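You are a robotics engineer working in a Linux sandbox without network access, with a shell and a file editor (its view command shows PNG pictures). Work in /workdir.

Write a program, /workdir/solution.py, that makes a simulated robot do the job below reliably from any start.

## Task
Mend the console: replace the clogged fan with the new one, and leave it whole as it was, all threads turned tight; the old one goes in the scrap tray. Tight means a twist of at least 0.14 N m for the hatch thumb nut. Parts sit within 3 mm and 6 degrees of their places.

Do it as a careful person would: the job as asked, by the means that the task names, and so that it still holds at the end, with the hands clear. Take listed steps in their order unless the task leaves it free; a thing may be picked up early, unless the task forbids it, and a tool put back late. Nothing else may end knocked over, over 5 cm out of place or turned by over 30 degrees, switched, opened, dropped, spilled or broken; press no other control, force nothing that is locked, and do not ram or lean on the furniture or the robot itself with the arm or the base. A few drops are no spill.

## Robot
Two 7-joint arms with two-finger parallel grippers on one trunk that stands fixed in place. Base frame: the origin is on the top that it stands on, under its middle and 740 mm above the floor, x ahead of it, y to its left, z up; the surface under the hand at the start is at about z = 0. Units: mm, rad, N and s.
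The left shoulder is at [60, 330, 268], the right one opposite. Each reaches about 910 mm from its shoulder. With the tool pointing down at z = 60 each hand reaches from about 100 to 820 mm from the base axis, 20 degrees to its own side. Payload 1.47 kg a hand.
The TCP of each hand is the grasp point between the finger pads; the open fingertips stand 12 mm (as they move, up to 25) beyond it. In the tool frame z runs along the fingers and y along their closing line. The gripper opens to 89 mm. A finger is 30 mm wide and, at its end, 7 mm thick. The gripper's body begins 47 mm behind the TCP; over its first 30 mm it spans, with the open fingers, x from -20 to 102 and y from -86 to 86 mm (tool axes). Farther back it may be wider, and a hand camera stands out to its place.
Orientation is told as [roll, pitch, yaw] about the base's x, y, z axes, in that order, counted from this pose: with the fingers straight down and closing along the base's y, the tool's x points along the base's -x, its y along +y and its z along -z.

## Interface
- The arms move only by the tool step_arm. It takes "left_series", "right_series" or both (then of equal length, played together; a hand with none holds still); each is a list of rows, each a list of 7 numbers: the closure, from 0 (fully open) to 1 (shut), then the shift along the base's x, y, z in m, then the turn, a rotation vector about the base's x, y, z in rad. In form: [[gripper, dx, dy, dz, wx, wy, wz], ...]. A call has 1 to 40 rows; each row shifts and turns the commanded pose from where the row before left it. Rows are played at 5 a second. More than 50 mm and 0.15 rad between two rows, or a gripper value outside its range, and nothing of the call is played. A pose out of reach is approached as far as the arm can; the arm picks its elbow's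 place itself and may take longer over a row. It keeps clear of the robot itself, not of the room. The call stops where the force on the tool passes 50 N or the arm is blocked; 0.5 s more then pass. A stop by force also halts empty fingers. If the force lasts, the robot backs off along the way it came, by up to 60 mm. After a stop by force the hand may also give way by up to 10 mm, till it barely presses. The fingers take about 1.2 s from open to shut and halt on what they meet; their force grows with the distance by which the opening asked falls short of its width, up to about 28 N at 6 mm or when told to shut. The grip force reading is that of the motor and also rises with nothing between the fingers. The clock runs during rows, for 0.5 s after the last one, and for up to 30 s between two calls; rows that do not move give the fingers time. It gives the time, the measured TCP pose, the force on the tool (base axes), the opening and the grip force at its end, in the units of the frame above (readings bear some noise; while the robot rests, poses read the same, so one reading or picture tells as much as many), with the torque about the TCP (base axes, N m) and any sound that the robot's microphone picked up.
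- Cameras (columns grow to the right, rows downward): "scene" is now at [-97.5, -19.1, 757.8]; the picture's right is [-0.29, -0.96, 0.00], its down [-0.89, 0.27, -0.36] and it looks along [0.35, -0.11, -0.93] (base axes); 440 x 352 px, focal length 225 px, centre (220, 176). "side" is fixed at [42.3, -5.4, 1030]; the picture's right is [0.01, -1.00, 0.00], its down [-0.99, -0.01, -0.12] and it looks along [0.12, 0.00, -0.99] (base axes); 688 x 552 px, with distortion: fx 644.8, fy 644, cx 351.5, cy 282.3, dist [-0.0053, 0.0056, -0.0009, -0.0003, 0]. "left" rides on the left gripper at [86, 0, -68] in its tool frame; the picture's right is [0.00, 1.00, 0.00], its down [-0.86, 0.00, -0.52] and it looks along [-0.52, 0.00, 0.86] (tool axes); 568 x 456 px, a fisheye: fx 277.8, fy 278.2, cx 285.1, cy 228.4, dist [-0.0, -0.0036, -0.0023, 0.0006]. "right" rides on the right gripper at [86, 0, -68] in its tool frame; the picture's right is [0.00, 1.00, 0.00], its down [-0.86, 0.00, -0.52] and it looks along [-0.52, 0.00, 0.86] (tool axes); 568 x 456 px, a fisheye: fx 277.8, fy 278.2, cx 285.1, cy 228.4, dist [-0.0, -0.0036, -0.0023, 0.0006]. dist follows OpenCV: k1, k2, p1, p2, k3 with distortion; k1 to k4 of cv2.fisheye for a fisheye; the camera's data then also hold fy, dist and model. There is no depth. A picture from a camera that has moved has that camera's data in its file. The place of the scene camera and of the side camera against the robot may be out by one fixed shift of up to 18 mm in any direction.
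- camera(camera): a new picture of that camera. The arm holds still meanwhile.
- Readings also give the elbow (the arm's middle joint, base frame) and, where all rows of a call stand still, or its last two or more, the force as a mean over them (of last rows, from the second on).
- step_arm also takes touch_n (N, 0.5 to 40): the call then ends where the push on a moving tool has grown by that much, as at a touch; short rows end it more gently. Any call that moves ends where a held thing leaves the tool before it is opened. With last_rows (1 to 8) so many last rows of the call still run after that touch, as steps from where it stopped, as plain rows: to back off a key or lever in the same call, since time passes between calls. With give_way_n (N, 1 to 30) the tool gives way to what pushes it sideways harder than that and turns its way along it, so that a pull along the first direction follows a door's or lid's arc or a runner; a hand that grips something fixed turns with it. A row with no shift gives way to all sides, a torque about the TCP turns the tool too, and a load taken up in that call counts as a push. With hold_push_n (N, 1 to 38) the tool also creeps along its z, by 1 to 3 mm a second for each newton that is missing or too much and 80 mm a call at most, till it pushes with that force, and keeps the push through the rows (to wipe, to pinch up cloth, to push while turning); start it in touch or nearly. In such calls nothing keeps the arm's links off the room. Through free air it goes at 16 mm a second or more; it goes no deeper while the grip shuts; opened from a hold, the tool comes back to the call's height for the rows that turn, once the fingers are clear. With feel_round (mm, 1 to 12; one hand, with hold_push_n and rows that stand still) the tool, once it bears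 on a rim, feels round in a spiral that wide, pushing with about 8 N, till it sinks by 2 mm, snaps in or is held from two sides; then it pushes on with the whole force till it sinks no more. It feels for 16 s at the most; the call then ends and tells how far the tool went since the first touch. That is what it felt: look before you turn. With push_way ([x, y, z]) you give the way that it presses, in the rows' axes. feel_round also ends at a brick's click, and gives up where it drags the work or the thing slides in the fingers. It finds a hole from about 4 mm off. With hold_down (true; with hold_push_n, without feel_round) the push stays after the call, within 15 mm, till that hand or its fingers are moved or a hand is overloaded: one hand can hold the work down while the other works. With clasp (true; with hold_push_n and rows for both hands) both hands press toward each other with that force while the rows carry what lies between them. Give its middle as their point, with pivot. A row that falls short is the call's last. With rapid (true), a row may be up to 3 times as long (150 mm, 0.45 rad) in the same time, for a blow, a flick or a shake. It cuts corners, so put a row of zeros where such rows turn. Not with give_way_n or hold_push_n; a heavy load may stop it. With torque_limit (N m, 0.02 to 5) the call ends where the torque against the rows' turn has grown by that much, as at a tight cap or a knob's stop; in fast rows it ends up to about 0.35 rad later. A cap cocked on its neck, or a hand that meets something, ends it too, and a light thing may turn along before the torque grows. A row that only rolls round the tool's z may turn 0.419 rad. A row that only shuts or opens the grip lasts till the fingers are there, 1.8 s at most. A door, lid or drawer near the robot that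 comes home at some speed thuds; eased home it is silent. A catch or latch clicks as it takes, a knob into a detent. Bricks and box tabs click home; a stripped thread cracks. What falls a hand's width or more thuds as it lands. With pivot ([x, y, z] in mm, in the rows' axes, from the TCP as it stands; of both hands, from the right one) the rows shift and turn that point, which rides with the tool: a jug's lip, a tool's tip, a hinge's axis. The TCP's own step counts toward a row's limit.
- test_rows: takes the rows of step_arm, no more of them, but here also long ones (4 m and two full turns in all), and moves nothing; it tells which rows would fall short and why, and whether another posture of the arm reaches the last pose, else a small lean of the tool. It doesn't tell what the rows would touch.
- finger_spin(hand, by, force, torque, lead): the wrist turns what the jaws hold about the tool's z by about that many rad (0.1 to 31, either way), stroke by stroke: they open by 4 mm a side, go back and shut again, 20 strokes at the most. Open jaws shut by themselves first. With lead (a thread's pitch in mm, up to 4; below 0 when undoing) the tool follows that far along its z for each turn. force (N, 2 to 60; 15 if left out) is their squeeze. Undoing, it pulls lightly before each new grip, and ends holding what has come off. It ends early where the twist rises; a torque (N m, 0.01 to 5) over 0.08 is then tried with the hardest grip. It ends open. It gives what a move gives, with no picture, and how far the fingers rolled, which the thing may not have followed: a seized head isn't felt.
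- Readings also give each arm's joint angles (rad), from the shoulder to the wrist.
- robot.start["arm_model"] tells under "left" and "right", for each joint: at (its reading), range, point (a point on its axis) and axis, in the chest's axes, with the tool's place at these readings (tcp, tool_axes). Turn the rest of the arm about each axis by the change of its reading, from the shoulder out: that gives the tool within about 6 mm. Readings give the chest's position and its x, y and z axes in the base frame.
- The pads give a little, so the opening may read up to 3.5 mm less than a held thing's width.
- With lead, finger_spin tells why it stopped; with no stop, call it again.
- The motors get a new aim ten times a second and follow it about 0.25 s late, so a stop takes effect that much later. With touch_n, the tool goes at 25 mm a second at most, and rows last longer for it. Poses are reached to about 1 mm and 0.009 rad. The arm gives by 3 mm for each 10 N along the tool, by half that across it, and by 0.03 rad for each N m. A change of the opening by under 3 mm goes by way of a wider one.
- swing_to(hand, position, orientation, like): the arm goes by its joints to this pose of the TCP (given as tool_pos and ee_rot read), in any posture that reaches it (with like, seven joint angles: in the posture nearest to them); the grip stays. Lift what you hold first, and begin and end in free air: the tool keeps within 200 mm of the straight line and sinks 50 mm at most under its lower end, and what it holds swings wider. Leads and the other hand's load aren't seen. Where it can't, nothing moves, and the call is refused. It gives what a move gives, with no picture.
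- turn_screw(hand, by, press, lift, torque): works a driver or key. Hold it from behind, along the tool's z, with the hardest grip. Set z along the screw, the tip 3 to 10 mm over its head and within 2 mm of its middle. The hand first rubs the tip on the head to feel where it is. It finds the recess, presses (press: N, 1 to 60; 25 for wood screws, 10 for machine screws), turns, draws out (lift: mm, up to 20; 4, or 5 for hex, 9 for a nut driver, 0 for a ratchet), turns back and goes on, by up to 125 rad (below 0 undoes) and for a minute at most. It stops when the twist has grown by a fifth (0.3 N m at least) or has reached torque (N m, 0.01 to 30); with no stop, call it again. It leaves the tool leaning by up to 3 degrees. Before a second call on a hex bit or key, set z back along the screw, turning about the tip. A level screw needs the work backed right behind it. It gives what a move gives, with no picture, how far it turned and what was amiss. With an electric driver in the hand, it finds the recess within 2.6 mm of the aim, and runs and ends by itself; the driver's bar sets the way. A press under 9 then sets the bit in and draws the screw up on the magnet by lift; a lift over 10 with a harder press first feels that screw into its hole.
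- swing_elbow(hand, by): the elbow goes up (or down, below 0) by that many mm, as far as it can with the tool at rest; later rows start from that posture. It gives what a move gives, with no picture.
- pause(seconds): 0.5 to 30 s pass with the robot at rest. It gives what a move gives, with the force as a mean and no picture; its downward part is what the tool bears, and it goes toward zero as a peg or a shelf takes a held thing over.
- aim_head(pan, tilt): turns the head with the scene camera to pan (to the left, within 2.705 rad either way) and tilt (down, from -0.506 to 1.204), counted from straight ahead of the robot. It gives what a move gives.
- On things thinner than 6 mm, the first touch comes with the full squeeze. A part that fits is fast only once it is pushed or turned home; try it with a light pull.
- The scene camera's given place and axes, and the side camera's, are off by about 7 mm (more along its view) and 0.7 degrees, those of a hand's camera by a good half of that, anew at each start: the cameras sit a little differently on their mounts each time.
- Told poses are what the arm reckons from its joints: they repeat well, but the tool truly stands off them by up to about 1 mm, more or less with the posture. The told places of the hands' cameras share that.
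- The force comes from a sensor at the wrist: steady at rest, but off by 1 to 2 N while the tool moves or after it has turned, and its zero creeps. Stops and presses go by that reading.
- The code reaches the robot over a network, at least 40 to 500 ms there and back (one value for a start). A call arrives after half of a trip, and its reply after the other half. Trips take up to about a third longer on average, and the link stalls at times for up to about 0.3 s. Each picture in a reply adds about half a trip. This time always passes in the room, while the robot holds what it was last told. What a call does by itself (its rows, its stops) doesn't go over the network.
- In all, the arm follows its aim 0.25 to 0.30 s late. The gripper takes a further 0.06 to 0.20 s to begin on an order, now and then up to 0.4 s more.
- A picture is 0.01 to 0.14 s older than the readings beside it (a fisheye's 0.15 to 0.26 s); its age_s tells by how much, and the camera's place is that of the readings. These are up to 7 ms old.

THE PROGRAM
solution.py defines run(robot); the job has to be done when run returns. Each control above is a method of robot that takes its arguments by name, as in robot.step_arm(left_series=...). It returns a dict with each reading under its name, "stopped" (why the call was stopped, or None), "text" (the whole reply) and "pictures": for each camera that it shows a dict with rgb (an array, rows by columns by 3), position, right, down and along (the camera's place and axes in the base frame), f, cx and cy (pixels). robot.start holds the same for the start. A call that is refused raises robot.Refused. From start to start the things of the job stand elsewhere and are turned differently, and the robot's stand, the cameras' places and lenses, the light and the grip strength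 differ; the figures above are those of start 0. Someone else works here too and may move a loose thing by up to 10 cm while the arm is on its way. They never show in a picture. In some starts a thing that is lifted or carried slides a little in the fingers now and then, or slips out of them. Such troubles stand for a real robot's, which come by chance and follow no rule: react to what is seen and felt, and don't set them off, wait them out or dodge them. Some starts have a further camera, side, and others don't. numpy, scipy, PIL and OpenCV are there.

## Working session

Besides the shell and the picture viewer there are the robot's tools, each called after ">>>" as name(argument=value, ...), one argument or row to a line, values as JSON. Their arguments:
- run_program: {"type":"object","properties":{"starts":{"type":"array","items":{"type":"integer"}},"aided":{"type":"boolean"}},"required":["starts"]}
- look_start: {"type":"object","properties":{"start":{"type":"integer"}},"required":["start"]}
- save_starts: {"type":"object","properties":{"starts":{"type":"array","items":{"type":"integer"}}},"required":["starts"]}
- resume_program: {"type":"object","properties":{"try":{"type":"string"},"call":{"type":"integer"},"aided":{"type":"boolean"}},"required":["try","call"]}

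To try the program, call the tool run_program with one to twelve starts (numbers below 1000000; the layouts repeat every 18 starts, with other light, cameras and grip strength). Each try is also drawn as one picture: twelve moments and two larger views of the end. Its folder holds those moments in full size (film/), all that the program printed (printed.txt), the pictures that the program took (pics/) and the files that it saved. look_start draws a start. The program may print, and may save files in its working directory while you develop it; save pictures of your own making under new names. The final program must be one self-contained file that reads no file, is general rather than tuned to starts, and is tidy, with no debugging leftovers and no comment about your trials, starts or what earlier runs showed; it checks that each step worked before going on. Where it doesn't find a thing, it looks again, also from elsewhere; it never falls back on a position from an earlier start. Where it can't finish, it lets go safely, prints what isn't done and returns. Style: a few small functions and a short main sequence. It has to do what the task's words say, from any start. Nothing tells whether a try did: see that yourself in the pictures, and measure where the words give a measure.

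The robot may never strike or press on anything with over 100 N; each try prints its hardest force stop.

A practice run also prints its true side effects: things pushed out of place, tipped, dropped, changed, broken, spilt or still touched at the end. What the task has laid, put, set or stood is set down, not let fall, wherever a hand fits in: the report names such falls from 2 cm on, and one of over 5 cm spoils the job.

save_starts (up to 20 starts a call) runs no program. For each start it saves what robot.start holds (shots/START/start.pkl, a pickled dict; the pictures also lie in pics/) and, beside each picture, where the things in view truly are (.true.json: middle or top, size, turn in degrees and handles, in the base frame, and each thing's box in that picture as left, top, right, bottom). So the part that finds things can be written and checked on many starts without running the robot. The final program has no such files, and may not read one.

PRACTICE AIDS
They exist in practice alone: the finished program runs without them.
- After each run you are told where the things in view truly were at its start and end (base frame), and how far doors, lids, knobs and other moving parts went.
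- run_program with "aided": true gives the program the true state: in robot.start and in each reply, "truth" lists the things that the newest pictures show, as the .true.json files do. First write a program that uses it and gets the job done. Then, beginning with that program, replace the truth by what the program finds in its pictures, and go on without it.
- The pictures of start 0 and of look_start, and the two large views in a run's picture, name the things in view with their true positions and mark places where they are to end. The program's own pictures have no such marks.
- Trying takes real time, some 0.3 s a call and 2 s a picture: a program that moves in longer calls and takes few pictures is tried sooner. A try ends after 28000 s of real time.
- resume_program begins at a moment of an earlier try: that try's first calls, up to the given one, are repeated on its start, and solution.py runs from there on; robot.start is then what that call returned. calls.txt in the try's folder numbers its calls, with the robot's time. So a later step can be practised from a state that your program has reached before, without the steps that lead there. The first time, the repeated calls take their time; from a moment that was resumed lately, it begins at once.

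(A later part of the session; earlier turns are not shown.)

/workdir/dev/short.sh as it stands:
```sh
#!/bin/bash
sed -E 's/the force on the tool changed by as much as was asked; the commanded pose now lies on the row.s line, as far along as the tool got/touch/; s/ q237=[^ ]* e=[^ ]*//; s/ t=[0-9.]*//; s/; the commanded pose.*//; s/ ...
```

```bash
cd /workdir && dev/short.sh runs/019_start0/log.txt | head -230
```

```text
#1 r 17r c0.00 d=[-113.4,-462.8,-43.0]  p=[270.4,-539.8,299.1] r=[0.004,0.002,-2.002] F=[0.3,0.1,-0.1] T=[0.01,0.05,0.0] w=88.9
#2 r swing_elbow {'by': 200} p=[270.5,-539.6,298.9] r=[0.002,0.002,-2.0] F=[0.4,0.0,0.1] T=[0.03,0.05,0.02] w=88.9 | right hand out of reach, approached as far as the arm can: row 1
=== STEP survey
#3 l 25r c0.00 d=[-59.0,-172.3,-62.5]  p=[314.1,98.7,299.9] r=[-0.002,0.004,3.136] F=[-0.3,-0.5,-3.5] T=[0.07,-0.03,0.0] w=88.9
#4 PIC
   > sight hatch 0.98 [240.2 46.4 75.5] yaw -89.9 tilt 0.4 6.5s
#5 l 10r c0.00 d=[-73.9,-52.3,-4.4]  p=[241.0,47.0,296.4] r=[0.0,-0.003,2.142] F=[0.0,-0.4,-3.0] T=[0.05,0.01,-0.01] w=88.9
#6 PIC
   > sight hatch 0.98 [240.1 43.2 75.5] yaw -89.9 tilt 0.4 0.1s
#7 l 17r c0.00 d=[-0.9,-3.8,-125.9]  p=[238.9,43.1,169.5] r=[0.006,0.002,0.132] F=[0.2,0.0,-0.1] T=[-0.01,0.03,-0.01] w=88.9
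#8 PIC
   > sight hatch 0.97 [234.9 43.4 75.3] yaw -89.9 tilt 0.3 0.1s
#9 l 17r c0.00 d=[-4.0,0.3,0.8]  p=[234.9,42.7,170.9] r=[-0.005,-0.002,2.117] F=[-0.3,-0.7,-2.9] T=[0.1,-0.04,-0.02] w=88.9
#10 PIC
   > sight hatch 0.98 [239.4 43.9 75.0] yaw -89.9 tilt 0.3 0.1s
#11 l 17r c0.00 d=[4.5,1.2,-0.9]  p=[239.4,43.6,169.6] r=[-0.002,-0.003,-2.148] F=[-0.3,-0.4,-3.2] T=[0.05,-0.02,-0.01] w=88.9
#12 PIC
   > sight hatch 0.97 [236.9 47.5 75.2] yaw -89.9 tilt 0.2 0.1s
   > calibrate [5.5 0.6 2.2] yaw 2.5 tilt 1.5 res 0.16 0.1s
   > sight board 0.94 [262.2 56.7 -0.0] yaw -2.9 tilt 0.1 2.1s
   > sight scrap tray 0.98 [192.3 -223.4 6.0] yaw -2.7 tilt 0.0 1.3s
   > sight new fan 0.92 [129.9 219.3 -2.4] yaw -11.3 tilt 7.3 10.5s
=== STEP set_aside thumb nut
#13 l 12r c0.00 d=[1.5,76.4,-7.6]  p=[241.2,120.6,162.0] r=[0.004,0.004,2.878] F=[-0.1,-0.5,-3.2] T=[0.07,-0.02,0.0] w=88.9
#14 PIC
   > sight thumb nut 0.85 [239.3 119.8 80.5] yaw 87.1 tilt 0.0 0.1s
#15 l 12r c0.00 d=[-1.9,-0.8,3.5]  p=[239.0,119.4,165.8] r=[-0.005,-0.002,1.679] F=[0.0,-0.2,-2.5] T=[0.03,0.01,-0.01] w=88.9
#16 l swing_elbow {'by': 200} p=[239.0,119.5,165.7] r=[-0.004,-0.002,1.679] F=[-0.2,-0.2,-2.6] T=[0.02,-0.03,-0.01] w=88.9 | left hand out of reach, approached as far as the arm can: row 1
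#17 PIC
   > sight thumb nut 0.90 [237.4 116.9 81.8] yaw 84.5 tilt 0.0 0.1s
   > merge [237.3 120.4 76.9] yaw 84.9 tilt 0.0 0.0s
   > locate thumb nut [237.3 120.4 77.0] yaw 84.9 tilt 0.0 0.2s
#18 test every row is in reach
   > plan_grasp [237.3 120.4 103.5] yaw 54.9 tilt 0.0 roll -1.31 0.0s
#19 l 8r c0.62 d=[-1.7,0.9,-2.2]  p=[237.4,120.6,163.2] r=[0.0,-0.002,0.954] F=[-0.1,-0.1,-1.5] T=[0.01,-0.01,0.0] w=33.5
#20 l swing_elbow {'by': 200} p=[237.4,120.6,163.3] r=[0.0,-0.002,0.954] F=[-0.3,-0.1,-1.5] T=[0.01,-0.04,0.0] w=33.5 | left hand out of reach, approached as far as the arm can: row 1
#21 PIC
#22 l 3r c0.62 d=[-0.2,-0.7,-29.8]  p=[237.3,120.3,133.7] r=[0.005,0.003,1.005] F=[0.0,-0.1,-1.3] T=[0.01,0.0,-0.01] w=33.5
#23 l 9r c0.62 d=[-0.1,-0.4,-30.2] {'touch_n': 5} p=[237.5,120.1,103.6] r=[-0.002,0.002,1.005] F=[0.2,0.0,-0.2] T=[0.0,0.03,0.01] w=33.5
#24 l 1r c1.00 d=[0.0,0.0,0.0]  p=[237.1,120.3,103.6] r=[0.0,0.0,1.005] F=[-1.3,1.1,0.4] T=[0.03,0.07,0.01] w=22.0
#25 l finger_spin {'by': -31, 'lead': -1} p=[236.5,120.1,105.6] r=[-0.007,0.007,-0.569] F=[0.5,0.1,0.8] T=[-0.01,0.06,0.01] w=32.8 | fingers rolled: -17.279 / strokes: 6
#26 l finger_spin {'by': -31, 'lead': -1} p=[236.6,120.0,107.4] r=[-0.007,-0.001,-0.569] F=[0.7,0.1,0.5] T=[0.0,0.11,0.01] w=32.8 | fingers rolled: -15.708 / strokes: 6
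#27 l finger_spin {'by': -31, 'lead': -1} p=[237.0,119.9,112.9] r=[-0.005,-0.002,-0.386] F=[0.5,0.1,0.7] T=[0.01,0.06,0.02] w=22.0 | fingers rolled: -6.458 / strokes: 3 / stopped: it has come off its thread and is still held
#28 l 40r c1.00 d=[0.0,0.0,25.3] {'touch_n': 8} p=[237.3,119.9,136.9] r=[-0.011,-0.002,0.218] F=[-0.1,0.1,0.0] T=[-0.03,-0.01,-0.01] w=22.0
#29 l 5r c1.00 d=[0.0,0.0,2.7] {'touch_n': 8} p=[237.1,120.3,139.5] r=[-0.005,-0.001,-0.381] F=[0.1,0.0,0.4] T=[-0.01,0.01,0.0] w=22.0
#30 test every row is in reach
   > parking_place [285.2 -84.7 74.0] yaw 98.2 tilt 0.0 4.1s
#31 l 16r c1.00 d=[48.1,-205.0,-19.0]  p=[285.5,-85.7,120.8] r=[-0.005,-0.001,1.183] F=[-0.2,-0.4,-1.9] T=[0.05,-0.02,0.0] w=22.0
#32 l 12r c1.00 d=[-0.3,1.0,-28.3] {'touch_n': 4} p=[285.7,-85.0,100.3] r=[0.0,-0.002,1.189] F=[0.2,0.0,0.6] T=[0.0,0.03,0.01] w=22.0 | stopped in row 11: touch
#33 l 1r c0.62 d=[0.0,0.0,0.0]  p=[285.6,-84.9,100.2] r=[0.0,-0.002,1.197] F=[0.2,-0.2,0.1] T=[0.04,0.04,0.01] w=33.5
#34 l 5r c0.62 d=[0.0,0.0,34.8]  p=[285.1,-84.2,135.5] r=[0.0,-0.002,1.197] F=[0.1,-0.1,0.0] T=[0.01,0.01,0.01] w=33.5
=== STEP set_aside thumb nut
#35 l 13r c0.62 d=[-51.5,54.3,26.5]  p=[233.9,-30.6,162.2] r=[0.004,0.007,2.611] F=[0.1,-0.5,-1.6] T=[0.08,0.0,0.01] w=33.5
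#36 PIC
   > sight thumb nut 0.85 [236.9 -29.9 76.9] yaw 83.8 tilt 0.0 0.1s
#37 l 12r c0.62 d=[3.0,0.7,-0.3]  p=[237.0,-29.9,162.0] r=[0.0,-0.002,1.436] F=[0.2,-0.3,-0.5] T=[0.04,0.01,0.02] w=33.5
#38 PIC
   > sight thumb nut 0.72 [236.9 -31.0 77.2] yaw 83.9 tilt 0.0 0.1s
   > merge [237.0 -30.2 76.6] yaw 87.3 tilt 0.0 0.0s
   > locate thumb nut [237.0 -30.2 77.0] yaw 87.3 tilt 0.0 0.2s
#39 test every row is in reach
   > plan_grasp [237.0 -30.2 103.5] yaw 27.3 tilt 0.0 roll -1.55 0.0s
#40 l 10r c0.62 d=[0.0,-0.3,1.5]  p=[236.7,-29.7,162.8] r=[0.0,-0.002,0.471] F=[0.3,0.1,0.8] T=[-0.01,0.03,0.01] w=33.5
#41 PIC
#42 l 3r c0.62 d=[0.2,-1.0,-29.3]  p=[237.2,-30.1,133.6] r=[0.002,-0.001,0.473] F=[0.4,-0.3,1.1] T=[0.06,0.06,0.0] w=33.5
#43 l 9r c0.62 d=[-0.3,-0.6,-30.1] {'touch_n': 5} p=[237.7,-30.9,104.0] r=[0.0,-0.001,0.473] F=[-0.3,0.0,0.2] T=[0.0,-0.05,0.0] w=33.5
#44 l 1r c1.00 d=[0.0,0.0,0.0]  p=[237.0,-30.4,103.6] r=[0.003,-0.002,0.464] F=[-1.4,2.7,0.6] T=[-0.01,-0.02,0.01] w=22.0
#45 l finger_spin {'by': -31, 'lead': -1} p=[236.5,-29.8,106.8] r=[0.011,0.003,-1.634] F=[-0.3,-0.1,-1.8] T=[0.02,-0.05,0.0] w=32.8 | fingers rolled: -16.755 / strokes: 6
#46 l finger_spin {'by': -31, 'lead': -1} p=[236.8,-30.4,109.1] r=[0.0,0.01,-1.634] F=[-0.3,0.3,-1.3] T=[-0.03,-0.06,0.0] w=32.4 | fingers rolled: -15.708 / strokes: 6
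#47 l finger_spin {'by': -31, 'lead': -1} p=[237.1,-30.4,114.8] r=[-0.005,0.012,-1.637] F=[-0.4,-0.1,-1.8] T=[0.04,-0.06,0.0] w=22.0 | fingers rolled: -6.283 / strokes: 3 / stopped: it has come off its thread and is still held
#48 l 9r c1.00 d=[0.0,0.0,28.0] {'touch_n': 8} p=[236.7,-30.0,142.9] r=[-0.005,0.012,-1.637] F=[-0.1,-0.1,-0.7] T=[0.0,0.0,0.01] w=22.0
#49 test every row is in reach
   > parking_place [235.2 -82.2 74.0] yaw 56.2 tilt 0.0 7.8s
#50 l 38r c1.00 d=[-1.5,-52.2,-22.4]  p=[236.9,-83.5,121.2] r=[0.002,0.004,-0.063] F=[0.3,0.4,2.1] T=[-0.06,0.05,0.0] w=22.0
#51 l 12r c1.00 d=[-1.7,1.3,-28.7] {'touch_n': 4} p=[236.4,-82.6,102.1] r=[0.0,-0.005,-0.063] F=[-0.1,0.3,0.6] T=[-0.01,0.01,0.0] w=22.0 | stopped in row 10: touch
#52 l 1r c0.62 d=[0.0,0.0,0.0]  p=[236.5,-82.6,102.1] r=[0.0,-0.005,-0.063] F=[0.0,0.1,0.0] T=[-0.02,-0.01,0.0] w=33.5
#53 l 5r c0.62 d=[0.0,0.0,32.9]  p=[236.2,-82.9,134.9] r=[-0.003,0.0,-0.064] F=[0.0,-0.1,-0.2] T=[0.03,-0.01,0.0] w=33.5
=== STEP set_aside hatch
#54 l 23r c0.62 d=[1.0,127.9,24.1]  p=[238.1,44.7,158.8] r=[0.006,0.002,2.721] F=[-0.3,-0.3,-3.5] T=[0.04,-0.04,0.0] w=33.5
#55 l swing_elbow {'by': 200} p=[238.1,44.6,158.7] r=[0.004,0.002,2.719] F=[0.0,-0.6,-3.5] T=[0.09,-0.01,0.0] w=33.5 | left hand out of reach, approached as far as the arm can: row 1
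#56 PIC
   > sight hatch 0.99 [237.0 45.2 73.8] yaw 87.2 tilt 0.2 0.1s
#57 l 12r c0.62 d=[-1.1,0.6,0.1]  p=[237.3,46.1,159.4] r=[-0.001,-0.005,1.534] F=[0.1,-0.2,-2.4] T=[0.03,0.02,0.0] w=33.5
#58 PIC
   > sight hatch 0.99 [237.1 45.1 73.7] yaw 87.2 tilt 0.2 0.1s
   > merge [237.0 45.1 73.8] yaw 87.2 tilt 0.2 0.0s
   > locate hatch [237.0 45.1 74.0] yaw 87.2 tilt 0.0 0.3s
#59 test every row is in reach
   > plan_grasp [237.0 45.1 103.5] yaw 87.2 tilt 0.0 roll -0.61 0.0s
#60 l 3r c0.55 d=[-0.3,-1.0,4.1]  p=[237.2,44.7,163.5] r=[0.0,0.004,1.52] F=[-0.1,-0.4,-2.6] T=[0.06,-0.01,0.0] w=39.6
#61 PIC
#62 l 3r c0.55 d=[-0.0,0.3,-30.1]  p=[236.6,45.1,133.4] r=[-0.002,-0.003,1.518] F=[0.0,-0.4,-2.3] T=[0.06,-0.01,0.0] w=39.6
#63 l 9r c0.55 d=[0.6,-0.1,-30.0] {'touch_n': 5} p=[238.1,44.8,103.3] r=[-0.002,-0.003,1.529] F=[-0.1,0.1,0.0] T=[0.0,-0.02,-0.01] w=39.6
#64 l 1r c1.00 d=[0.0,0.0,0.0]  p=[237.1,45.7,103.2] r=[0.002,0.005,1.541] F=[-3.6,0.4,0.9] T=[-0.04,0.03,0.39] w=28.4
#65 l 8r c1.00 d=[0.0,0.0,28.0] {'touch_n': 8} p=[237.5,45.0,131.4] r=[0.0,0.006,1.529] F=[-0.2,0.0,-1.1] T=[-0.01,-0.02,0.01] w=28.4
#66 test every row is in reach
   > parking_place [281.2 235.9 6.0] yaw 177.6 tilt 0.0 5.1s
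#67 l 17r c1.00 d=[43.7,190.9,-75.9]  p=[281.5,235.8,55.2] r=[0.003,-0.004,3.099] F=[0.1,0.1,-1.8] T=[-0.03,0.02,0.0] w=28.1
#68 l 12r c1.00 d=[-0.3,0.1,-27.7] {'touch_n': 4} p=[281.7,235.7,35.5] r=[0.002,0.0,3.098] F=[-0.1,-0.2,-0.1] T=[0.03,-0.09,-0.03] w=28.1 | stopped in row 11: touch
#69 l 1r c0.55 d=[0.0,0.0,0.0]  p=[281.7,235.8,35.4] r=[0.002,0.0,3.098] F=[0.1,0.0,0.0] T=[0.01,0.02,0.0] w=40.0
#70 l 7r c0.55 d=[0.0,0.0,99.6]  p=[281.2,236.5,135.2] r=[0.002,0.0,3.098] F=[0.0,-0.2,-0.4] T=[0.02,-0.01,0.0] w=40.3
=== STEP set_aside dust filter
#71 l 8r c0.55 d=[-44.0,-191.5,10.8]  p=[237.5,44.2,146.3] r=[-0.002,-0.002,2.732] F=[-0.1,-0.3,-0.3] T=[0.04,0.0,0.01] w=40.0
#72 l swing_elbow {'by': 200} p=[237.6,44.7,146.0] r=[-0.002,-0.002,2.733] F=[0.0,-0.1,-0.2] T=[0.01,-0.01,0.01] w=40.0 | left hand out of reach, approached as far as the arm can: row 1
#73 PIC
   > sight dust filter 0.99 [237.2 45.3 60.7] yaw -2.8 tilt 0.2 0.0s
#74 l 12r c0.55 d=[-0.4,0.6,-0.3]  p=[237.5,45.2,145.8] r=[0.0,0.0,1.524] F=[-0.2,0.4,1.1] T=[-0.05,-0.02,0.0] w=40.0
#75 PIC
   > sight dust filter 0.99 [237.2 44.7 60.8] yaw -2.7 tilt 0.3 0.1s
   > merge [237.1 45.2 60.4] yaw -2.8 tilt 0.4 0.0s
   > locate dust filter [237.1 45.2 61.0] yaw -2.8 tilt 0.0 0.1s
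#76 test every row is in reach
   > plan_grasp [237.1 45.2 89.1] yaw 87.2 tilt 0.0 roll -0.61 0.0s
#77 l 3r c0.30 d=[-0.4,0.0,3.3]  p=[236.7,45.3,148.4] r=[0.0,0.0,1.524] F=[-0.1,0.0,1.0] T=[0.02,-0.02,0.0] w=61.9
#78 PIC
#79 l 3r c0.30 d=[0.6,-1.2,-29.3]  p=[238.0,44.2,119.6] r=[0.0,0.0,1.524] F=[0.0,0.1,1.3] T=[-0.02,0.0,0.0] w=61.9
#80 l 9r c0.30 d=[-0.7,-0.1,-30.5] {'touch_n': 5} p=[236.6,44.4,89.6] r=[0.0,-0.002,1.515] F=[-0.1,0.0,0.1] T=[-0.01,0.0,0.0] w=61.9
#81 l 1r c1.00 d=[0.0,0.0,0.0]  p=[236.6,44.4,89.8] r=[0.0,-0.002,1.515] F=[0.0,0.1,0.2] T=[-0.01,0.01,0.01] w=51.5
#82 l 9r c1.00 d=[0.0,0.0,28.0] {'touch_n': 8} p=[236.7,44.5,117.3] r=[0.0,-0.002,1.515] F=[0.1,0.0,-0.5] T=[0.01,0.0,-0.01] w=51.5
#83 test every row is in reach
   > parking_place [300.7 -175.6 6.0] yaw -3.2 tilt 0.0 4.8s
#84 l 15r c1.00 d=[64.0,-220.1,-63.2]  p=[300.3,-175.7,54.1] r=[0.0,-0.002,1.515] F=[0.0,-0.1,-0.3] T=[0.0,0.0,0.0] w=51.5
#85 l 12r c1.00 d=[0.4,0.1,-28.0] {'touch_n': 4} p=[300.2,-175.9,49.1] r=[0.002,-0.002,1.515] F=[0.1,0.0,0.4] T=[0.0,0.04,0.0] w=51.5 | stopped in row 4: touch
PRINT Trying again: the dust filter did not come down on its place.
#86 l 23r c1.00 d=[0.0,0.0,85.9] {'touch_n': 8} p=[300.6,-176.0,135.8] r=[0.0,-0.002,1.515] F=[-0.2,0.2,-0.2] T=[-0.02,-0.04,0.0] w=51.5
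#87 test every row is in reach
   > parking_place [300.7 -175.6 6.0] yaw -3.2 tilt 0.0 0.0s
#88 l 7r c1.00 d=[0.1,0.4,-81.7]  p=[300.5,-175.3,53.5] r=[-0.002,0.004,1.515] F=[-0.1,0.1,-0.2] T=[-0.02,-0.02,0.0] w=51.5
#89 l 11r c1.00 d=[0.2,-0.3,-27.4] {'touch_n': 4} p=[300.7,-175.7,49.1] r=[-0.002,0.004,1.515] F=[0.1,0.4,0.5] T=[-0.01,-0.01,-0.01] w=51.5 | stopped in row 4: touch
#90 l 20r c1.00 d=[0.0,0.0,-49.1] {'touch_n': 4} p=[300.6,-175.7,49.1] r=[-0.002,0.004,1.515] F=[0.3,0.5,0.9] T=[0.01,0.05,-0.03] w=51.5 | stopped in row 2: touch
#91 l 1r c0.30 d=[0.0,0.0,0.0]  p=[300.6,-175.7,49.0] r=[-0.002,0.004,1.515] F=[0.2,-0.1,-0.2] T=[0.01,0.03,0.0] w=62.3
#92 l 7r c0.30 d=[0.0,0.0,86.0]  p=[300.6,-175.3,135.4] r=[-0.002,0.004,1.515] F=[-0.2,0.0,0.0] T=[0.0,-0.03,-0.01] w=62.3
#93 l 11r c0.30 d=[0.0,-0.5,-0.4]  p=[300.8,-176.2,135.3] r=[0.002,0.002,2.618] F=[-0.4,-0.1,-1.0] T=[0.01,-0.06,-0.01] w=62.3
#94 PIC
   > sight dust filter 0.99 [300.9 -175.2 5.8] yaw -10.4 tilt 0.1 0.1s
#95 l 12r c0.30 d=[0.1,1.0,-0.3]  p=[300.5,-175.7,135.2] r=[0.002,0.001,1.417] F=[0.1,0.0,0.2] T=[0.0,0.02,-0.01] w=62.3
#96 PIC
   > sight dust filter 0.99 [300.8 -175.5 5.6] yaw -10.3 tilt 0.5 0.1s
   > merge [300.8 -175.2 5.4] yaw -10.4 tilt 0.4 0.0s
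   > locate dust filter [300.8 -175.2 6.3] yaw -10.4 tilt 0.0 0.2s
#97 test every row is in reach
   > plan_grasp [300.8 -175.2 34.4] yaw 79.6 tilt 0.0 roll -0.63 0.0s
#98 l 6r c0.30 d=[0.3,0.5,-40.8]  p=[300.6,-174.8,94.3] r=[0.002,-0.005,1.387] F=[0.1,0.0,0.3] T=[0.0,0.02,0.0] w=62.3
#99 PIC
#100 l 3r c0.30 d=[0.1,-1.3,-29.9]  p=[300.3,-176.0,64.3] r=[0.0,-0.003,1.387] F=[-0.1,-0.2,0.2] T=[0.02,-0.02,0.0] w=62.3
#101 l 9r c0.30 d=[0.4,-0.1,-29.9] {'touch_n': 5} p=[300.8,-176.0,53.9] r=[0.002,-0.002,1.387] F=[-0.4,0.8,1.5] T=[-0.01,0.04,-0.04] w=62.3 | stopped in row 6: touch
PRINT Trying again: the fingers met something on their way down to the dust filter.
#102 l 1r c0.30 d=[0.0,0.0,0.0]  p=[300.8,-176.0,54.0] r=[0.002,-0.002,1.387] F=[-0.3,0.8,1.2] T=[-0.01,0.04,-0.05] w=62.3
#103 l 7r c0.30 d=[0.0,0.0,81.0]  p=[300.9,-175.8,134.7] r=[-0.005,0.005,1.388] F=[-0.1,-0.1,-0.4] T=[0.0,-0.02,0.0] w=62.3
#104 l 12r c0.30 d=[-0.1,0.6,0.3]  p=[300.9,-175.4,134.6] r=[0.004,0.0,2.614] F=[-0.3,0.1,-1.3] T=[-0.01,-0.05,-0.01] w=62.3
#105 PIC
   > sight dust filter 0.99 [300.7 -175.3 5.6] yaw -10.3 tilt 0.2 0.0s
#106 l 12r c0.30 d=[-0.2,0.1,0.4]  p=[300.5,-175.0,134.8] r=[0.0,-0.002,1.417] F=[0.0,-0.1,-0.2] T=[0.01,0.0,-0.01] w=62.3
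#107 PIC
   > sight dust filter 0.99 [300.7 -175.5 5.4] yaw -10.5 tilt 0.1 0.1s
   > merge [300.7 -175.3 5.3] yaw -10.4 tilt 0.2 0.0s
   > locate dust filter [300.7 -175.3 6.3] yaw -10.4 tilt 0.0 0.2s
#108 test every row is in reach
   > plan_grasp [300.7 -175.3 34.4] yaw 79.6 tilt 0.0 roll -0.63 0.0s
#109 l 6r c0.30 d=[0.2,-0.3,-40.4]  p=[300.9,-176.1,94.4] r=[0.0,-0.002,1.395] F=[0.2,-0.1,0.0] T=[0.01,0.03,0.0] w=62.3
#110 PIC
#111 l 3r c0.30 d=[-0.1,0.0,-30.0]  p=[301.1,-175.5,63.8] r=[-0.002,0.0,1.386] F=[-0.1,-0.2,-0.6] T=[0.03,-0.01,-0.01] w=62.3
#112 l 9r c0.30 d=[-0.3,-0.6,-29.4] {'touch_n': 5} p=[301.2,-176.0,46.7] r=[0.0,0.0,1.386] F=[0.2,0.4,1.2] T=[0.01,0.1,0.0] w=62.3 | stopped in row 7: touch
PRINT Trying again: the fingers met something on their way down to the dust filter.
#113 l 1r c0.30 d=[0.0,0.0,0.0]  p=[301.2,-176.0,46.7] r=[0.0,0.0,1.386] F=[-0.3,0.2,0.8] T=[-0.02,0.05,0.01] w=62.3
#114 l 7r c0.30 d=[0.0,0.0,88.3]  p=[301.5,-176.1,134.6] r=[-0.002,0.0,1.386] F=[0.1,0.1,0.2] T=[-0.03,0.01,0.0] w=62.3
#115 l 12r c0.30 d=[-0.8,0.8,0.4]  p=[300.5,-175.0,134.5] r=[0.002,-0.001,2.618] F=[0.0,0.0,-1.1] T=[0.01,0.0,0.0] w=62.3
#116 PIC
   > sight dust filter 0.99 [300.6 -175.4 5.2] yaw -10.3 tilt 0.1 0.1s
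#117 l 12r c0.30 d=[0.1,-0.4,0.5]  p=[300.1,-175.0,136.0] r=[0.0,0.0,1.417] F=[-0.2,0.1,0.2] T=[-0.02,-0.03,0.0] w=62.3
#118 PIC
   > sight dust filter 0.99 [300.8 -175.3 5.2] yaw -10.4 tilt 0.4 0.0s
   > merge [300.8 -175.4 5.4] yaw -10.4 tilt 0.2 0.0s
   > locate dust filter [300.8 -175.4 6.3] yaw -10.4 tilt 0.0 0.1s
#119 test every row is in reach
   > plan_grasp [300.8 -175.4 34.4] yaw 79.6 tilt 0.0 roll -0.63 0.0s
#120 l 6r c0.30 d=[0.7,-0.4,-41.6]  p=[301.1,-176.0,94.5] r=[0.0,0.0,1.386] F=[0.1,0.4,0.0] T=[-0.06,0.01,0.01] w=62.3
#121 PIC
#122 l 3r c0.30 d=[-0.2,-0.1,-30.1]  p=[300.9,-175.8,63.6] r=[0.0,0.0,1.386] F=[0.1,0.1,0.2] T=[-0.02,0.02,0.01] w=62.3
#123 l 9r c0.30 d=[-0.0,-0.3,-29.2] {'touch_n': 5} p=[300.4,-175.9,52.0] r=[0.0,0.0,1.386] F=[0.0,-0.1,-0.1] T=[0.03,-0.01,-0.01] w=62.3 | stopped in row 6: touch
PRINT Trying again: the fingers met something on their way down to the dust filter.
#124 l 1r c0.30 d=[0.0,0.0,0.0]  p=[300.6,-176.0,52.3] r=[0.0,0.0,1.386] F=[-0.1,-0.1,0.1] T=[0.02,-0.02,0.0] w=62.3
#125 l 7r c0.30 d=[0.0,0.0,82.7]  p=[300.2,-175.5,135.4] r=[0.0,0.0,1.386] F=[-0.2,0.0,-0.3] T=[0.0,-0.03,0.0] w=62.3
#126 l 12r c0.30 d=[0.6,0.1,-0.4]  p=[301.1,-175.2,134.9] r=[0.002,0.002,2.615] F=[0.0,-0.4,-1.2] T=[0.07,0.0,-0.01] w=62.3
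#127 PIC
   > sight dust filter 0.99 [300.6 -175.3 5.2] yaw -10.3 tilt 0.2 0.1s
#128 l 12r c0.30 d=[-0.5,-0.1,0.1]  p=[300.4,-175.8,135.9] r=[-0.003,0.004,1.419] F=[0.0,0.1,-0.4] T=[0.0,0.0,0.0] w=62.3
#129 PIC
   > sight dust filter 0.99 [300.7 -175.5 5.4] yaw -10.3 tilt 0.5 0.1s
   > merge [300.7 -175.2 5.1] yaw -10.4 tilt 0.5 0.0s
   > locate dust filter [300.7 -175.2 6.3] yaw -10.4 tilt 0.0 0.2s
#130 test every row is in reach
   > plan_grasp [300.7 -175.2 34.4] yaw 79.6 tilt 0.0 roll -0.63 0.0s
#131 l 6r c0.30 d=[0.3,0.6,-41.5]  p=[300.9,-174.4,94.1] r=[-0.003,-0.005,1.393] F=[0.0,-0.3,-0.1] T=[0.05,0.0,0.0] w=62.3
#132 PIC
#133 l 3r c0.30 d=[-0.1,-1.7,-29.7]  p=[300.3,-176.3,64.0] r=[0.004,0.002,1.386] F=[-0.3,0.0,0.1] T=[-0.01,-0.04,-0.01] w=62.3
#134 l 9r c0.30 d=[0.5,0.2,-29.6] {'touch_n': 5} p=[301.3,-177.0,46.4] r=[0.005,0.002,1.384] F=[0.0,0.2,0.6] T=[0.0,0.04,0.0] w=62.3 | stopped in row 8: touch
PRINT Trying again: the fingers met something on their way down to the dust filter.
#135 l 1r c0.30 d=[0.0,0.0,0.0]  p=[301.3,-176.9,46.5] r=[0.006,0.001,1.386] F=[-0.1,-0.1,0.6] T=[0.01,0.03,0.02] w=62.3
#136 l 7r c0.30 d=[0.0,0.0,88.5]  p=[301.7,-176.8,134.5] r=[0.004,0.001,1.386] F=[-0.1,0.1,-0.1] T=[-0.02,0.0,0.0] w=62.3
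#137 l 12r c0.30 d=[-1.0,1.6,0.5]  p=[300.2,-174.7,136.2] r=[-0.004,0.001,2.618] F=[-0.3,-0.2,-1.3] T=[0.04,-0.04,0.01] w=62.3
#138 PIC
   > sight dust filter 0.99 [300.7 -175.4 5.5] yaw -10.4 tilt 0.2 0.1s
#139 l 12r c0.30 d=[0.5,-0.7,-1.2]  p=[301.3,-176.3,135.2] r=[0.0,-0.002,1.414] F=[0.0,0.1,-0.1] T=[0.0,-0.01,0.01] w=62.3
#140 PIC
   > sight dust filter 0.99 [300.8 -175.4 5.3] yaw -10.3 tilt 0.7 0.0s
   > merge [300.8 -175.4 5.5] yaw -10.4 tilt 0.4 0.0s
   > locate dust filter [300.8 -175.4 6.3] yaw -10.4 tilt 0.0 0.2s
#141 test every row is in reach
   > plan_grasp [300.8 -175.4 34.4] yaw 79.6 tilt 0.0 roll -0.63 0.0s
#142 l 6r c0.30 d=[-0.5,0.9,-40.8]  p=[300.8,-175.1,93.9] r=[0.0,-0.002,1.391] F=[0.1,-0.2,0.1] T=[0.04,0.03,0.0] w=62.3
#143 PIC
#144 l 3r c0.30 d=[0.1,-0.9,-29.5]  p=[301.2,-175.9,64.3] r=[0.0,-0.002,1.391] F=[0.1,-0.1,-0.2] T=[0.02,0.01,0.01] w=62.3
#145 l 9r c0.30 d=[-0.3,-0.1,-29.9] {'touch_n': 5} p=[301.2,-176.5,46.7] r=[0.002,-0.002,1.391] F=[0.3,0.1,0.9] T=[0.0,0.08,-0.01] w=62.3 | stopped in row 8: touch
PRINT Trying again: the fingers met something on their way down to the dust filter.
#146 l 1r c0.30 d=[0.0,0.0,0.0]  p=[301.2,-176.4,46.8] r=[0.0,-0.002,1.391] F=[0.5,-0.4,0.8] T=[0.01,0.09,0.01] w=62.3
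#147 l 7r c0.30 d=[0.0,0.0,88.2]  p=[300.8,-176.1,134.9] r=[0.002,0.007,1.382] F=[0.4,0.1,0.0] T=[-0.01,0.06,-0.01] w=62.3
#148 l 12r c0.30 d=[-0.0,0.7,0.1]  p=[301.1,-174.9,135.1] r=[-0.003,-0.003,2.615] F=[0.1,-0.2,-1.2] T=[0.04,0.01,0.0] w=62.3
#149 PIC
   > sight dust filter 0.99 [300.8 -175.2 5.6] yaw -10.4 tilt 0.1 0.0s
#150 l 12r c0.30 d=[-0.3,-0.3,-0.1]  p=[301.2,-175.2,134.6] r=[0.002,0.002,1.421] F=[0.3,-0.2,0.1] T=[0.04,0.05,0.01] w=62.3
#151 PIC
   > sight dust filter 0.99 [300.9 -175.1 4.9] yaw -10.3 tilt 0.8 0.1s
   > merge [300.8 -175.3 5.5] yaw -10.4 tilt 0.3 0.0s
   > locate dust filter [300.8 -175.3 6.3] yaw -10.4 tilt 0.0 0.2s
#152 test every row is in reach
   > plan_grasp [300.8 -175.3 34.4] yaw 79.6 tilt 0.0 roll -0.63 0.0s
#153 l 6r c0.30 d=[-0.4,-0.1,-40.2]  p=[300.5,-175.5,94.9] r=[-0.004,-0.002,1.386] F=[0.2,0.2,-0.1] T=[-0.02,0.03,0.0] w=62.3
#154 PIC
#155 l 3r c0.30 d=[0.4,-0.5,-30.5]  p=[301.4,-175.5,64.0] r=[0.0,0.005,1.394] F=[0.4,-0.5,0.0] T=[0.04,0.03,0.0] w=62.3
```

View /workdir/runs/019_start0/film.png

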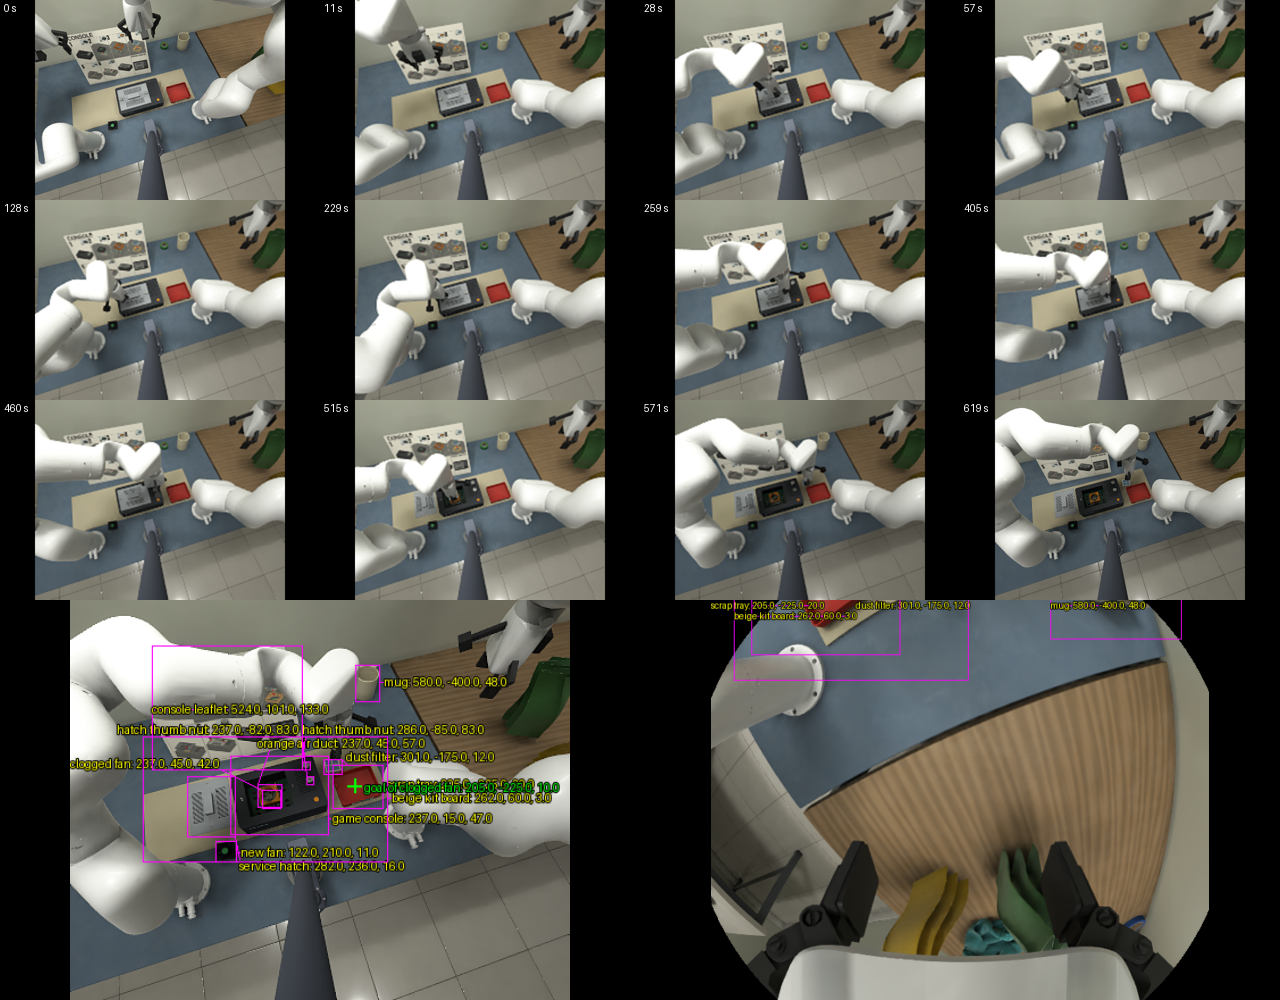

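```bash
cd /workdir && grep -E "^===|^PRINT|   > (calib|sight (board|scrap|new|console)|locate|measure|line_up|is_home|parking|plan)" runs/019_start10/log.txt | cut -c1-150 | head -150; cat dev/t4.py
```

```text
=== STEP survey
   > calibrate [3.4 0.5 2.8] yaw 0.3 tilt 0.3 res 0.12 0.0s
   > sight board 0.96 [261.6 58.8 -0.0] yaw -0.5 tilt 0.1 2.1s
   > sight scrap tray 0.98 [213.4 -214.8 6.0] yaw -90.3 tilt 0.0 1.2s
   > sight new fan 0.94 [263.2 242.0 1.5] yaw -7.5 tilt 0.6 10.7s
=== STEP set_aside thumb nut
   > locate thumb nut [237.0 120.1 77.0] yaw 89.7 tilt 0.0 0.2s
   > plan_grasp [237.0 120.1 103.5] yaw 29.7 tilt 0.0 roll -1.75 0.0s
   > parking_place [230.5 -81.0 74.0] yaw 118.7 tilt 0.0 11.2s
=== STEP set_aside thumb nut
   > locate thumb nut [237.0 -29.5 77.0] yaw 90.7 tilt 0.0 0.2s
   > plan_grasp [237.0 -29.5 103.5] yaw 30.7 tilt 0.0 roll -1.49 0.0s
   > parking_place [280.5 -81.4 74.0] yaw 59.9 tilt 0.0 8.6s
=== STEP set_aside hatch
   > locate hatch [237.2 45.3 74.0] yaw 89.7 tilt 0.0 0.2s
   > plan_grasp [237.2 45.3 103.5] yaw 89.7 tilt 0.0 roll -0.56 0.0s
   > parking_place [294.3 388.5 6.0] yaw 89.7 tilt 0.0 8.1s
=== STEP set_aside dust filter
   > locate dust filter [237.0 45.0 61.0] yaw -0.4 tilt 0.0 0.2s
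   > plan_grasp [237.0 45.0 89.1] yaw 89.6 tilt 0.0 roll -0.56 0.0s
   > parking_place [342.8 198.1 6.0] yaw -0.6 tilt 0.0 4.7s
=== STEP set_aside air duct
   > locate air duct [237.1 45.3 49.0] yaw -0.4 tilt 0.0 0.3s
   > plan_grasp [237.1 45.3 72.6] yaw 89.6 tilt 0.0 roll -0.56 0.0s
   > parking_place [329.9 -161.8 6.0] yaw -0.2 tilt 0.0 12.8s
=== STEP put_in_place clogged fan
   > locate clogged fan [237.1 45.3 34.0] yaw -0.4 tilt 0.0 0.3s
   > is_home clogged fan False [-260.3 22.1 24.0] yaw 89.9 tilt 0.0 0.0s
   > plan_grasp [237.1 45.3 58.6] yaw 89.6 tilt 0.0 roll -0.56 0.0s
PRINT Trying again: the clogged fan has slid in the fingers.
   > parking_place [319.2 -241.7 6.0] yaw -84.6 tilt 0.0 10.3s
   > locate clogged fan [319.6 -242.0 6.3] yaw -85.1 tilt 0.0 0.3s
   > is_home clogged fan False [26.5 106.3 -3.7] yaw 5.3 tilt 0.0 0.0s
   > plan_grasp [319.6 -242.0 30.9] yaw -175.1 tilt 0.0 roll 1.23 0.0s
   > measure_hold [-0.0 0.0 -24.6] yaw 89.8 tilt 0.2 0.1s
   > sight scrap tray NOT SEEN 0.5s
   > sight scrap tray NOT SEEN 0.6s
   > sight scrap tray NOT SEEN 0.6s
   > sight scrap tray 0.75 [206.6 -224.9 6.0] yaw -0.6 tilt 0.0 1.0s
PRINT Trying again: the clogged fan has slid in the fingers.
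   > parking_place [319.2 -241.7 6.0] yaw 89.3 tilt 0.0 1.9s
   > locate clogged fan [319.8 -241.7 6.3] yaw 89.1 tilt 0.0 0.3s
   > is_home clogged fan False [113.3 -15.7 -3.7] yaw 89.7 tilt 0.0 0.0s
   > plan_grasp [319.8 -241.7 30.9] yaw 89.1 tilt 0.0 roll -0.44 0.0s
PRINT Trying again: the clogged fan has slid in the fingers.
   > parking_place [319.2 -241.7 6.0] yaw 26.3 tilt 0.0 9.6s
   > locate clogged fan [319.6 -241.8 6.3] yaw 25.8 tilt 0.0 0.3s
   > is_home clogged fan False [113.1 -15.8 -3.7] yaw 26.3 tilt 0.0 0.0s
   > plan_grasp [319.6 -241.8 30.9] yaw 115.8 tilt 0.0 roll 0.02 0.0s
   > measure_hold [-0.4 0.2 -24.6] yaw -90.5 tilt 0.4 0.1s
   > sight scrap tray 0.89 [208.6 -225.6 6.0] yaw -0.4 tilt 0.0 0.6s
   > line_up [208.7 -225.3 34.6] yaw 90.1 tilt 0.3 0.7s
   > locate clogged fan [208.4 -226.0 10.0] yaw -0.4 tilt 0.0 0.3s
   > sight scrap tray 0.58 [205.9 -225.3 6.0] yaw -0.3 tilt 0.0 0.6s
   > is_home clogged fan True [2.5 -0.6 -0.0] yaw -0.2 tilt 0.0 0.0s
=== STEP put_in_place new fan
   > sight new fan 0.97 [261.5 239.5 5.5] yaw -7.7 tilt 0.4 0.1s
   > sight new fan 0.98 [261.5 239.6 5.4] yaw -7.6 tilt 0.3 0.1s
   > locate new fan [261.7 239.5 5.8] yaw -7.6 tilt 0.0 0.2s
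   > is_home new fan False [23.3 194.6 -28.2] yaw -7.2 tilt 0.0 0.0s
   > plan_grasp [261.7 239.5 30.4] yaw 172.4 tilt 0.0 roll 0.29 0.0s
   > measure_hold [0.9 0.1 -24.6] yaw 179.8 tilt 0.1 0.1s
   > sight console 0.94 [237.1 45.1 6.0] yaw -0.3 tilt 0.1 0.6s
   > line_up [238.0 45.2 58.6] yaw 179.8 tilt 0.0 0.7s
   > sight new fan 0.78 [237.0 45.7 33.7] yaw -0.4 tilt 0.5 0.1s
   > sight new fan 0.87 [237.3 45.6 34.2] yaw -0.1 tilt 0.5 0.1s
   > locate new fan [237.3 45.6 34.0] yaw -0.3 tilt 0.0 0.3s
   > sight console 0.78 [236.7 45.4 6.0] yaw -0.3 tilt 0.1 0.6s
   > is_home new fan True [0.5 0.2 -0.0] yaw 0.0 tilt 0.1 0.0s
=== STEP put_in_place air duct
   > locate air duct [330.3 -161.7 6.2] yaw -0.6 tilt 0.0 0.3s
   > is_home air duct False [94.7 -206.6 -42.8] yaw -0.3 tilt 0.1 0.0s
   > plan_grasp [330.3 -161.7 29.8] yaw 89.4 tilt 0.0 roll -0.51 0.0s
PRINT Trying again: the air duct has slid in the fingers.
   > parking_place [262.9 208.8 6.0] yaw -0.5 tilt 0.0 4.0s
   > locate air duct [262.9 209.8 5.8] yaw -1.0 tilt 0.0 0.3s
   > is_home air duct False [25.3 164.5 -43.1] yaw -0.7 tilt 0.1 0.0s
   > plan_grasp [262.9 209.8 29.4] yaw 89.0 tilt 0.0 roll -1.05 0.0s
   > measure_hold [-0.0 0.0 -23.6] yaw -90.4 tilt 0.1 0.1s
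   > sight console 0.97 [236.8 45.2 6.0] yaw -0.3 tilt 0.1 0.6s
   > line_up [237.0 45.2 72.5] yaw 90.1 tilt 0.2 0.7s
   > locate air duct [236.8 45.5 49.0] yaw -0.5 tilt 0.0 0.3s
   > sight console 0.94 [236.7 45.4 5.9] yaw -0.3 tilt 0.1 0.5s
   > is_home air duct True [0.1 0.1 0.1] yaw -0.2 tilt 0.1 0.0s
=== STEP put_in_place dust filter
   > locate dust filter [342.9 199.0 5.9] yaw -0.9 tilt 0.0 0.2s
   > is_home dust filter False [105.5 154.1 -54.8] yaw -0.6 tilt 0.1 0.0s
   > plan_grasp [342.9 199.0 34.0] yaw 89.1 tilt 0.0 roll -1.15 0.0s
PRINT Trying again: the arm was stopped: stopped in row 12 (left hand): the held thing left the tool; the commanded pose is now the measured one.
   > locate dust filter [215.8 35.1 64.0] yaw -2.5 tilt 0.3 0.2s
   > is_home dust filter False [-20.9 -10.4 3.1] yaw -2.2 tilt 0.2 0.0s
   > plan_grasp [215.9 35.0 92.1] yaw 177.5 tilt 0.3 roll 1.04 0.0s
   > measure_hold [-0.0 0.1 -28.1] yaw 179.8 tilt 0.3 0.1s
   > sight console 0.92 [237.0 45.1 5.9] yaw -0.3 tilt 0.1 0.6s
   > line_up [237.3 45.3 89.0] yaw 179.9 tilt 0.4 0.7s
   > locate dust filter [236.6 44.9 60.9] yaw -0.7 tilt 0.0 0.2s
   > sight console 0.74 [236.6 38.1 6.0] yaw -0.3 tilt 0.1 0.6s
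   > is_home dust filter False [-0.2 6.8 -0.1] yaw -0.4 tilt 0.1 0.0s
PRINT Trying again: the dust filter does not sit right.
   > locate dust filter [236.6 44.8 61.0] yaw -0.7 tilt 0.0 0.2s
   > is_home dust filter False [-0.2 6.7 0.0] yaw -0.4 tilt 0.1 0.0s
   > plan_grasp [236.6 44.8 89.1] yaw 89.3 tilt 0.0 roll -0.57 0.0s
   > measure_hold [-0.9 0.1 -28.1] yaw -89.6 tilt 0.5 0.1s
   > sight console 0.76 [237.0 45.2 5.9] yaw -0.3 tilt 0.1 0.6s
   > measure_hold [-0.9 0.1 -28.2] yaw -89.6 tilt 0.7 0.1s
   > sight console 0.97 [236.8 45.4 5.9] yaw -0.2 tilt 0.1 0.5s
   > line_up [237.0 46.0 89.1] yaw 89.4 tilt 0.7 1.4s
   > locate dust filter [236.9 45.6 60.9] yaw -0.5 tilt 0.0 0.2s
   > sight console 0.79 [236.9 45.1 5.9] yaw -0.3 tilt 0.1 0.5s
   > is_home dust filter True [-0.1 0.5 -0.0] yaw -0.2 tilt 0.1 0.0s
=== STEP put_in_place hatch
   > locate hatch [295.0 388.9 5.7] yaw 89.2 tilt 0.0 0.3s
   > is_home hatch False [344.1 -56.4 -68.0] yaw -0.5 tilt 0.1 0.0s
   > plan_grasp [295.0 388.9 35.2] yaw -90.8 tilt 0.0 roll 1.31 0.0s
   > measure_hold [0.6 -0.2 -29.5] yaw 179.6 tilt 0.3 0.1s
   > sight console 0.97 [236.7 44.7 5.9] yaw -0.3 tilt 0.1 0.5s
   > line_up [236.8 44.0 103.4] yaw 90.1 tilt 0.4 0.7s
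PRINT Trying again: the hatch did not go down onto its place.
   > parking_place [293.3 258.5 6.0] yaw -91.6 tilt 0.0 6.4s
   > locate hatch [292.9 257.7 5.8] yaw -91.5 tilt 0.0 0.3s
   > is_home hatch False [213.2 -55.2 -67.9] yaw 178.7 tilt 0.1 0.0s
   > plan_grasp [292.9 257.7 35.3] yaw 88.5 tilt 0.0 roll -1.30 0.0s
   > measure_hold [-0.6 -0.4 -29.5] yaw 179.8 tilt 0.3 0.1s
   > sight console 0.98 [236.7 31.0 5.9] yaw -0.3 tilt 0.1 0.5s
   > measure_hold [-0.7 -0.6 -29.5] yaw 179.8 tilt 0.4 0.1s
   > sight console 0.83 [237.0 44.7 6.0] yaw -0.4 tilt 0.2 0.6s
   > measure_hold [-0.6 -0.4 -29.6] yaw 179.7 tilt 0.2 0.1s
   > sight console 0.98 [237.0 39.1 6.0] yaw -0.4 tilt 0.2 0.5s
   > measure_hold [-0.6 -0.6 -29.6] yaw 179.8 tilt 0.3 0.1s
   > sight console 0.71 [236.9 45.8 6.0] yaw -0.3 tilt 0.2 0.5s
PRINT Trying again: the console does not stay put.
   > parking_place [283.1 238.6 6.0] yaw -0.5 tilt 0.0 5.7s
   > locate hatch [293.1 237.4 5.8] yaw -0.4 tilt 0.0 1.1s
   > is_home hatch False [191.9 -55.1 -68.3] yaw -90.1 tilt 0.2 0.0s
   > plan_grasp [293.1 237.4 35.3] yaw 179.6 tilt 0.0 roll 0.37 0.0s
   > measure_hold [0.6 0.2 -29.4] yaw 179.6 tilt 0.1 0.1s
   > sight console 0.91 [238.1 38.2 6.0] yaw -0.9 tilt 0.2 0.6s
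   > measure_hold [0.5 0.3 -29.3] yaw 179.6 tilt 0.1 0.1s
   > sight console 0.80 [238.3 43.9 6.0] yaw -1.1 tilt 0.2 0.6s
   > measure_hold [0.3 0.1 -29.1] yaw 179.8 tilt 0.4 0.1s
   > sight console 0.61 [239.7 39.8 6.0] yaw -1.8 tilt 0.2 3.1s
   > measure_hold [0.3 0.2 -29.0] yaw 179.7 tilt 0.1 0.1s
   > sight console 0.65 [240.7 42.9 5.9] yaw -2.3 tilt 0.2 0.5s
PRINT Trying again: the console does not stay put.
   > parking_place [293.3 258.5 6.0] yaw -91.9 tilt 0.0 6.9s
   > locate hatch [293.3 267.5 5.8] yaw -92.2 tilt 0.0 0.3s
   > is_home hatch False [226.6 -43.5 -68.4] yaw -179.9 tilt 0.2 0.0s
   > plan_grasp [293.3 267.5 35.3] yaw 87.8 tilt 0.0 roll -1.35 0.0s
   > measure_hold [0.1 0.2 -29.6] yaw 179.8 tilt 0.7 0.1s
   > sight console 0.70 [237.0 45.2 6.0] yaw -0.2 tilt 0.2 0.5s
from base import *
for s in (1,2,3,4,5,6,7,8,10,11,12,13):
    ms=metas(f'017_start{s}'); W=well(s)@K['hatch'].seat
    cal=[m for m in ms if m['tag']=='calib'][:3]+[m for m in ms if m['tag']=='survey'][:2]
    NOM=told(cal[1]); t0=time.time()
    S=[sight_near(view(s,m,NOM),K['hatch'],W,FREE) for m in cal]
    mount,res=calibrate(S,W,NOM); CAL[s]=mount
    D=inv(NOM)@mount; P=sight_near(view(s,cal[0]),K['hatch'],W,RESTING).pose
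    print(s,np.array([f.score for f in S]),'mount',D[:3,3],1000*turn_of(D),'hatch',P[:2,3]-W[:2,3],'res %.2f'%res,'%.1fs'%(time.time()-t0))
pickle.dump(CAL,open('/workdir/dev/cal.pkl','wb'))
```

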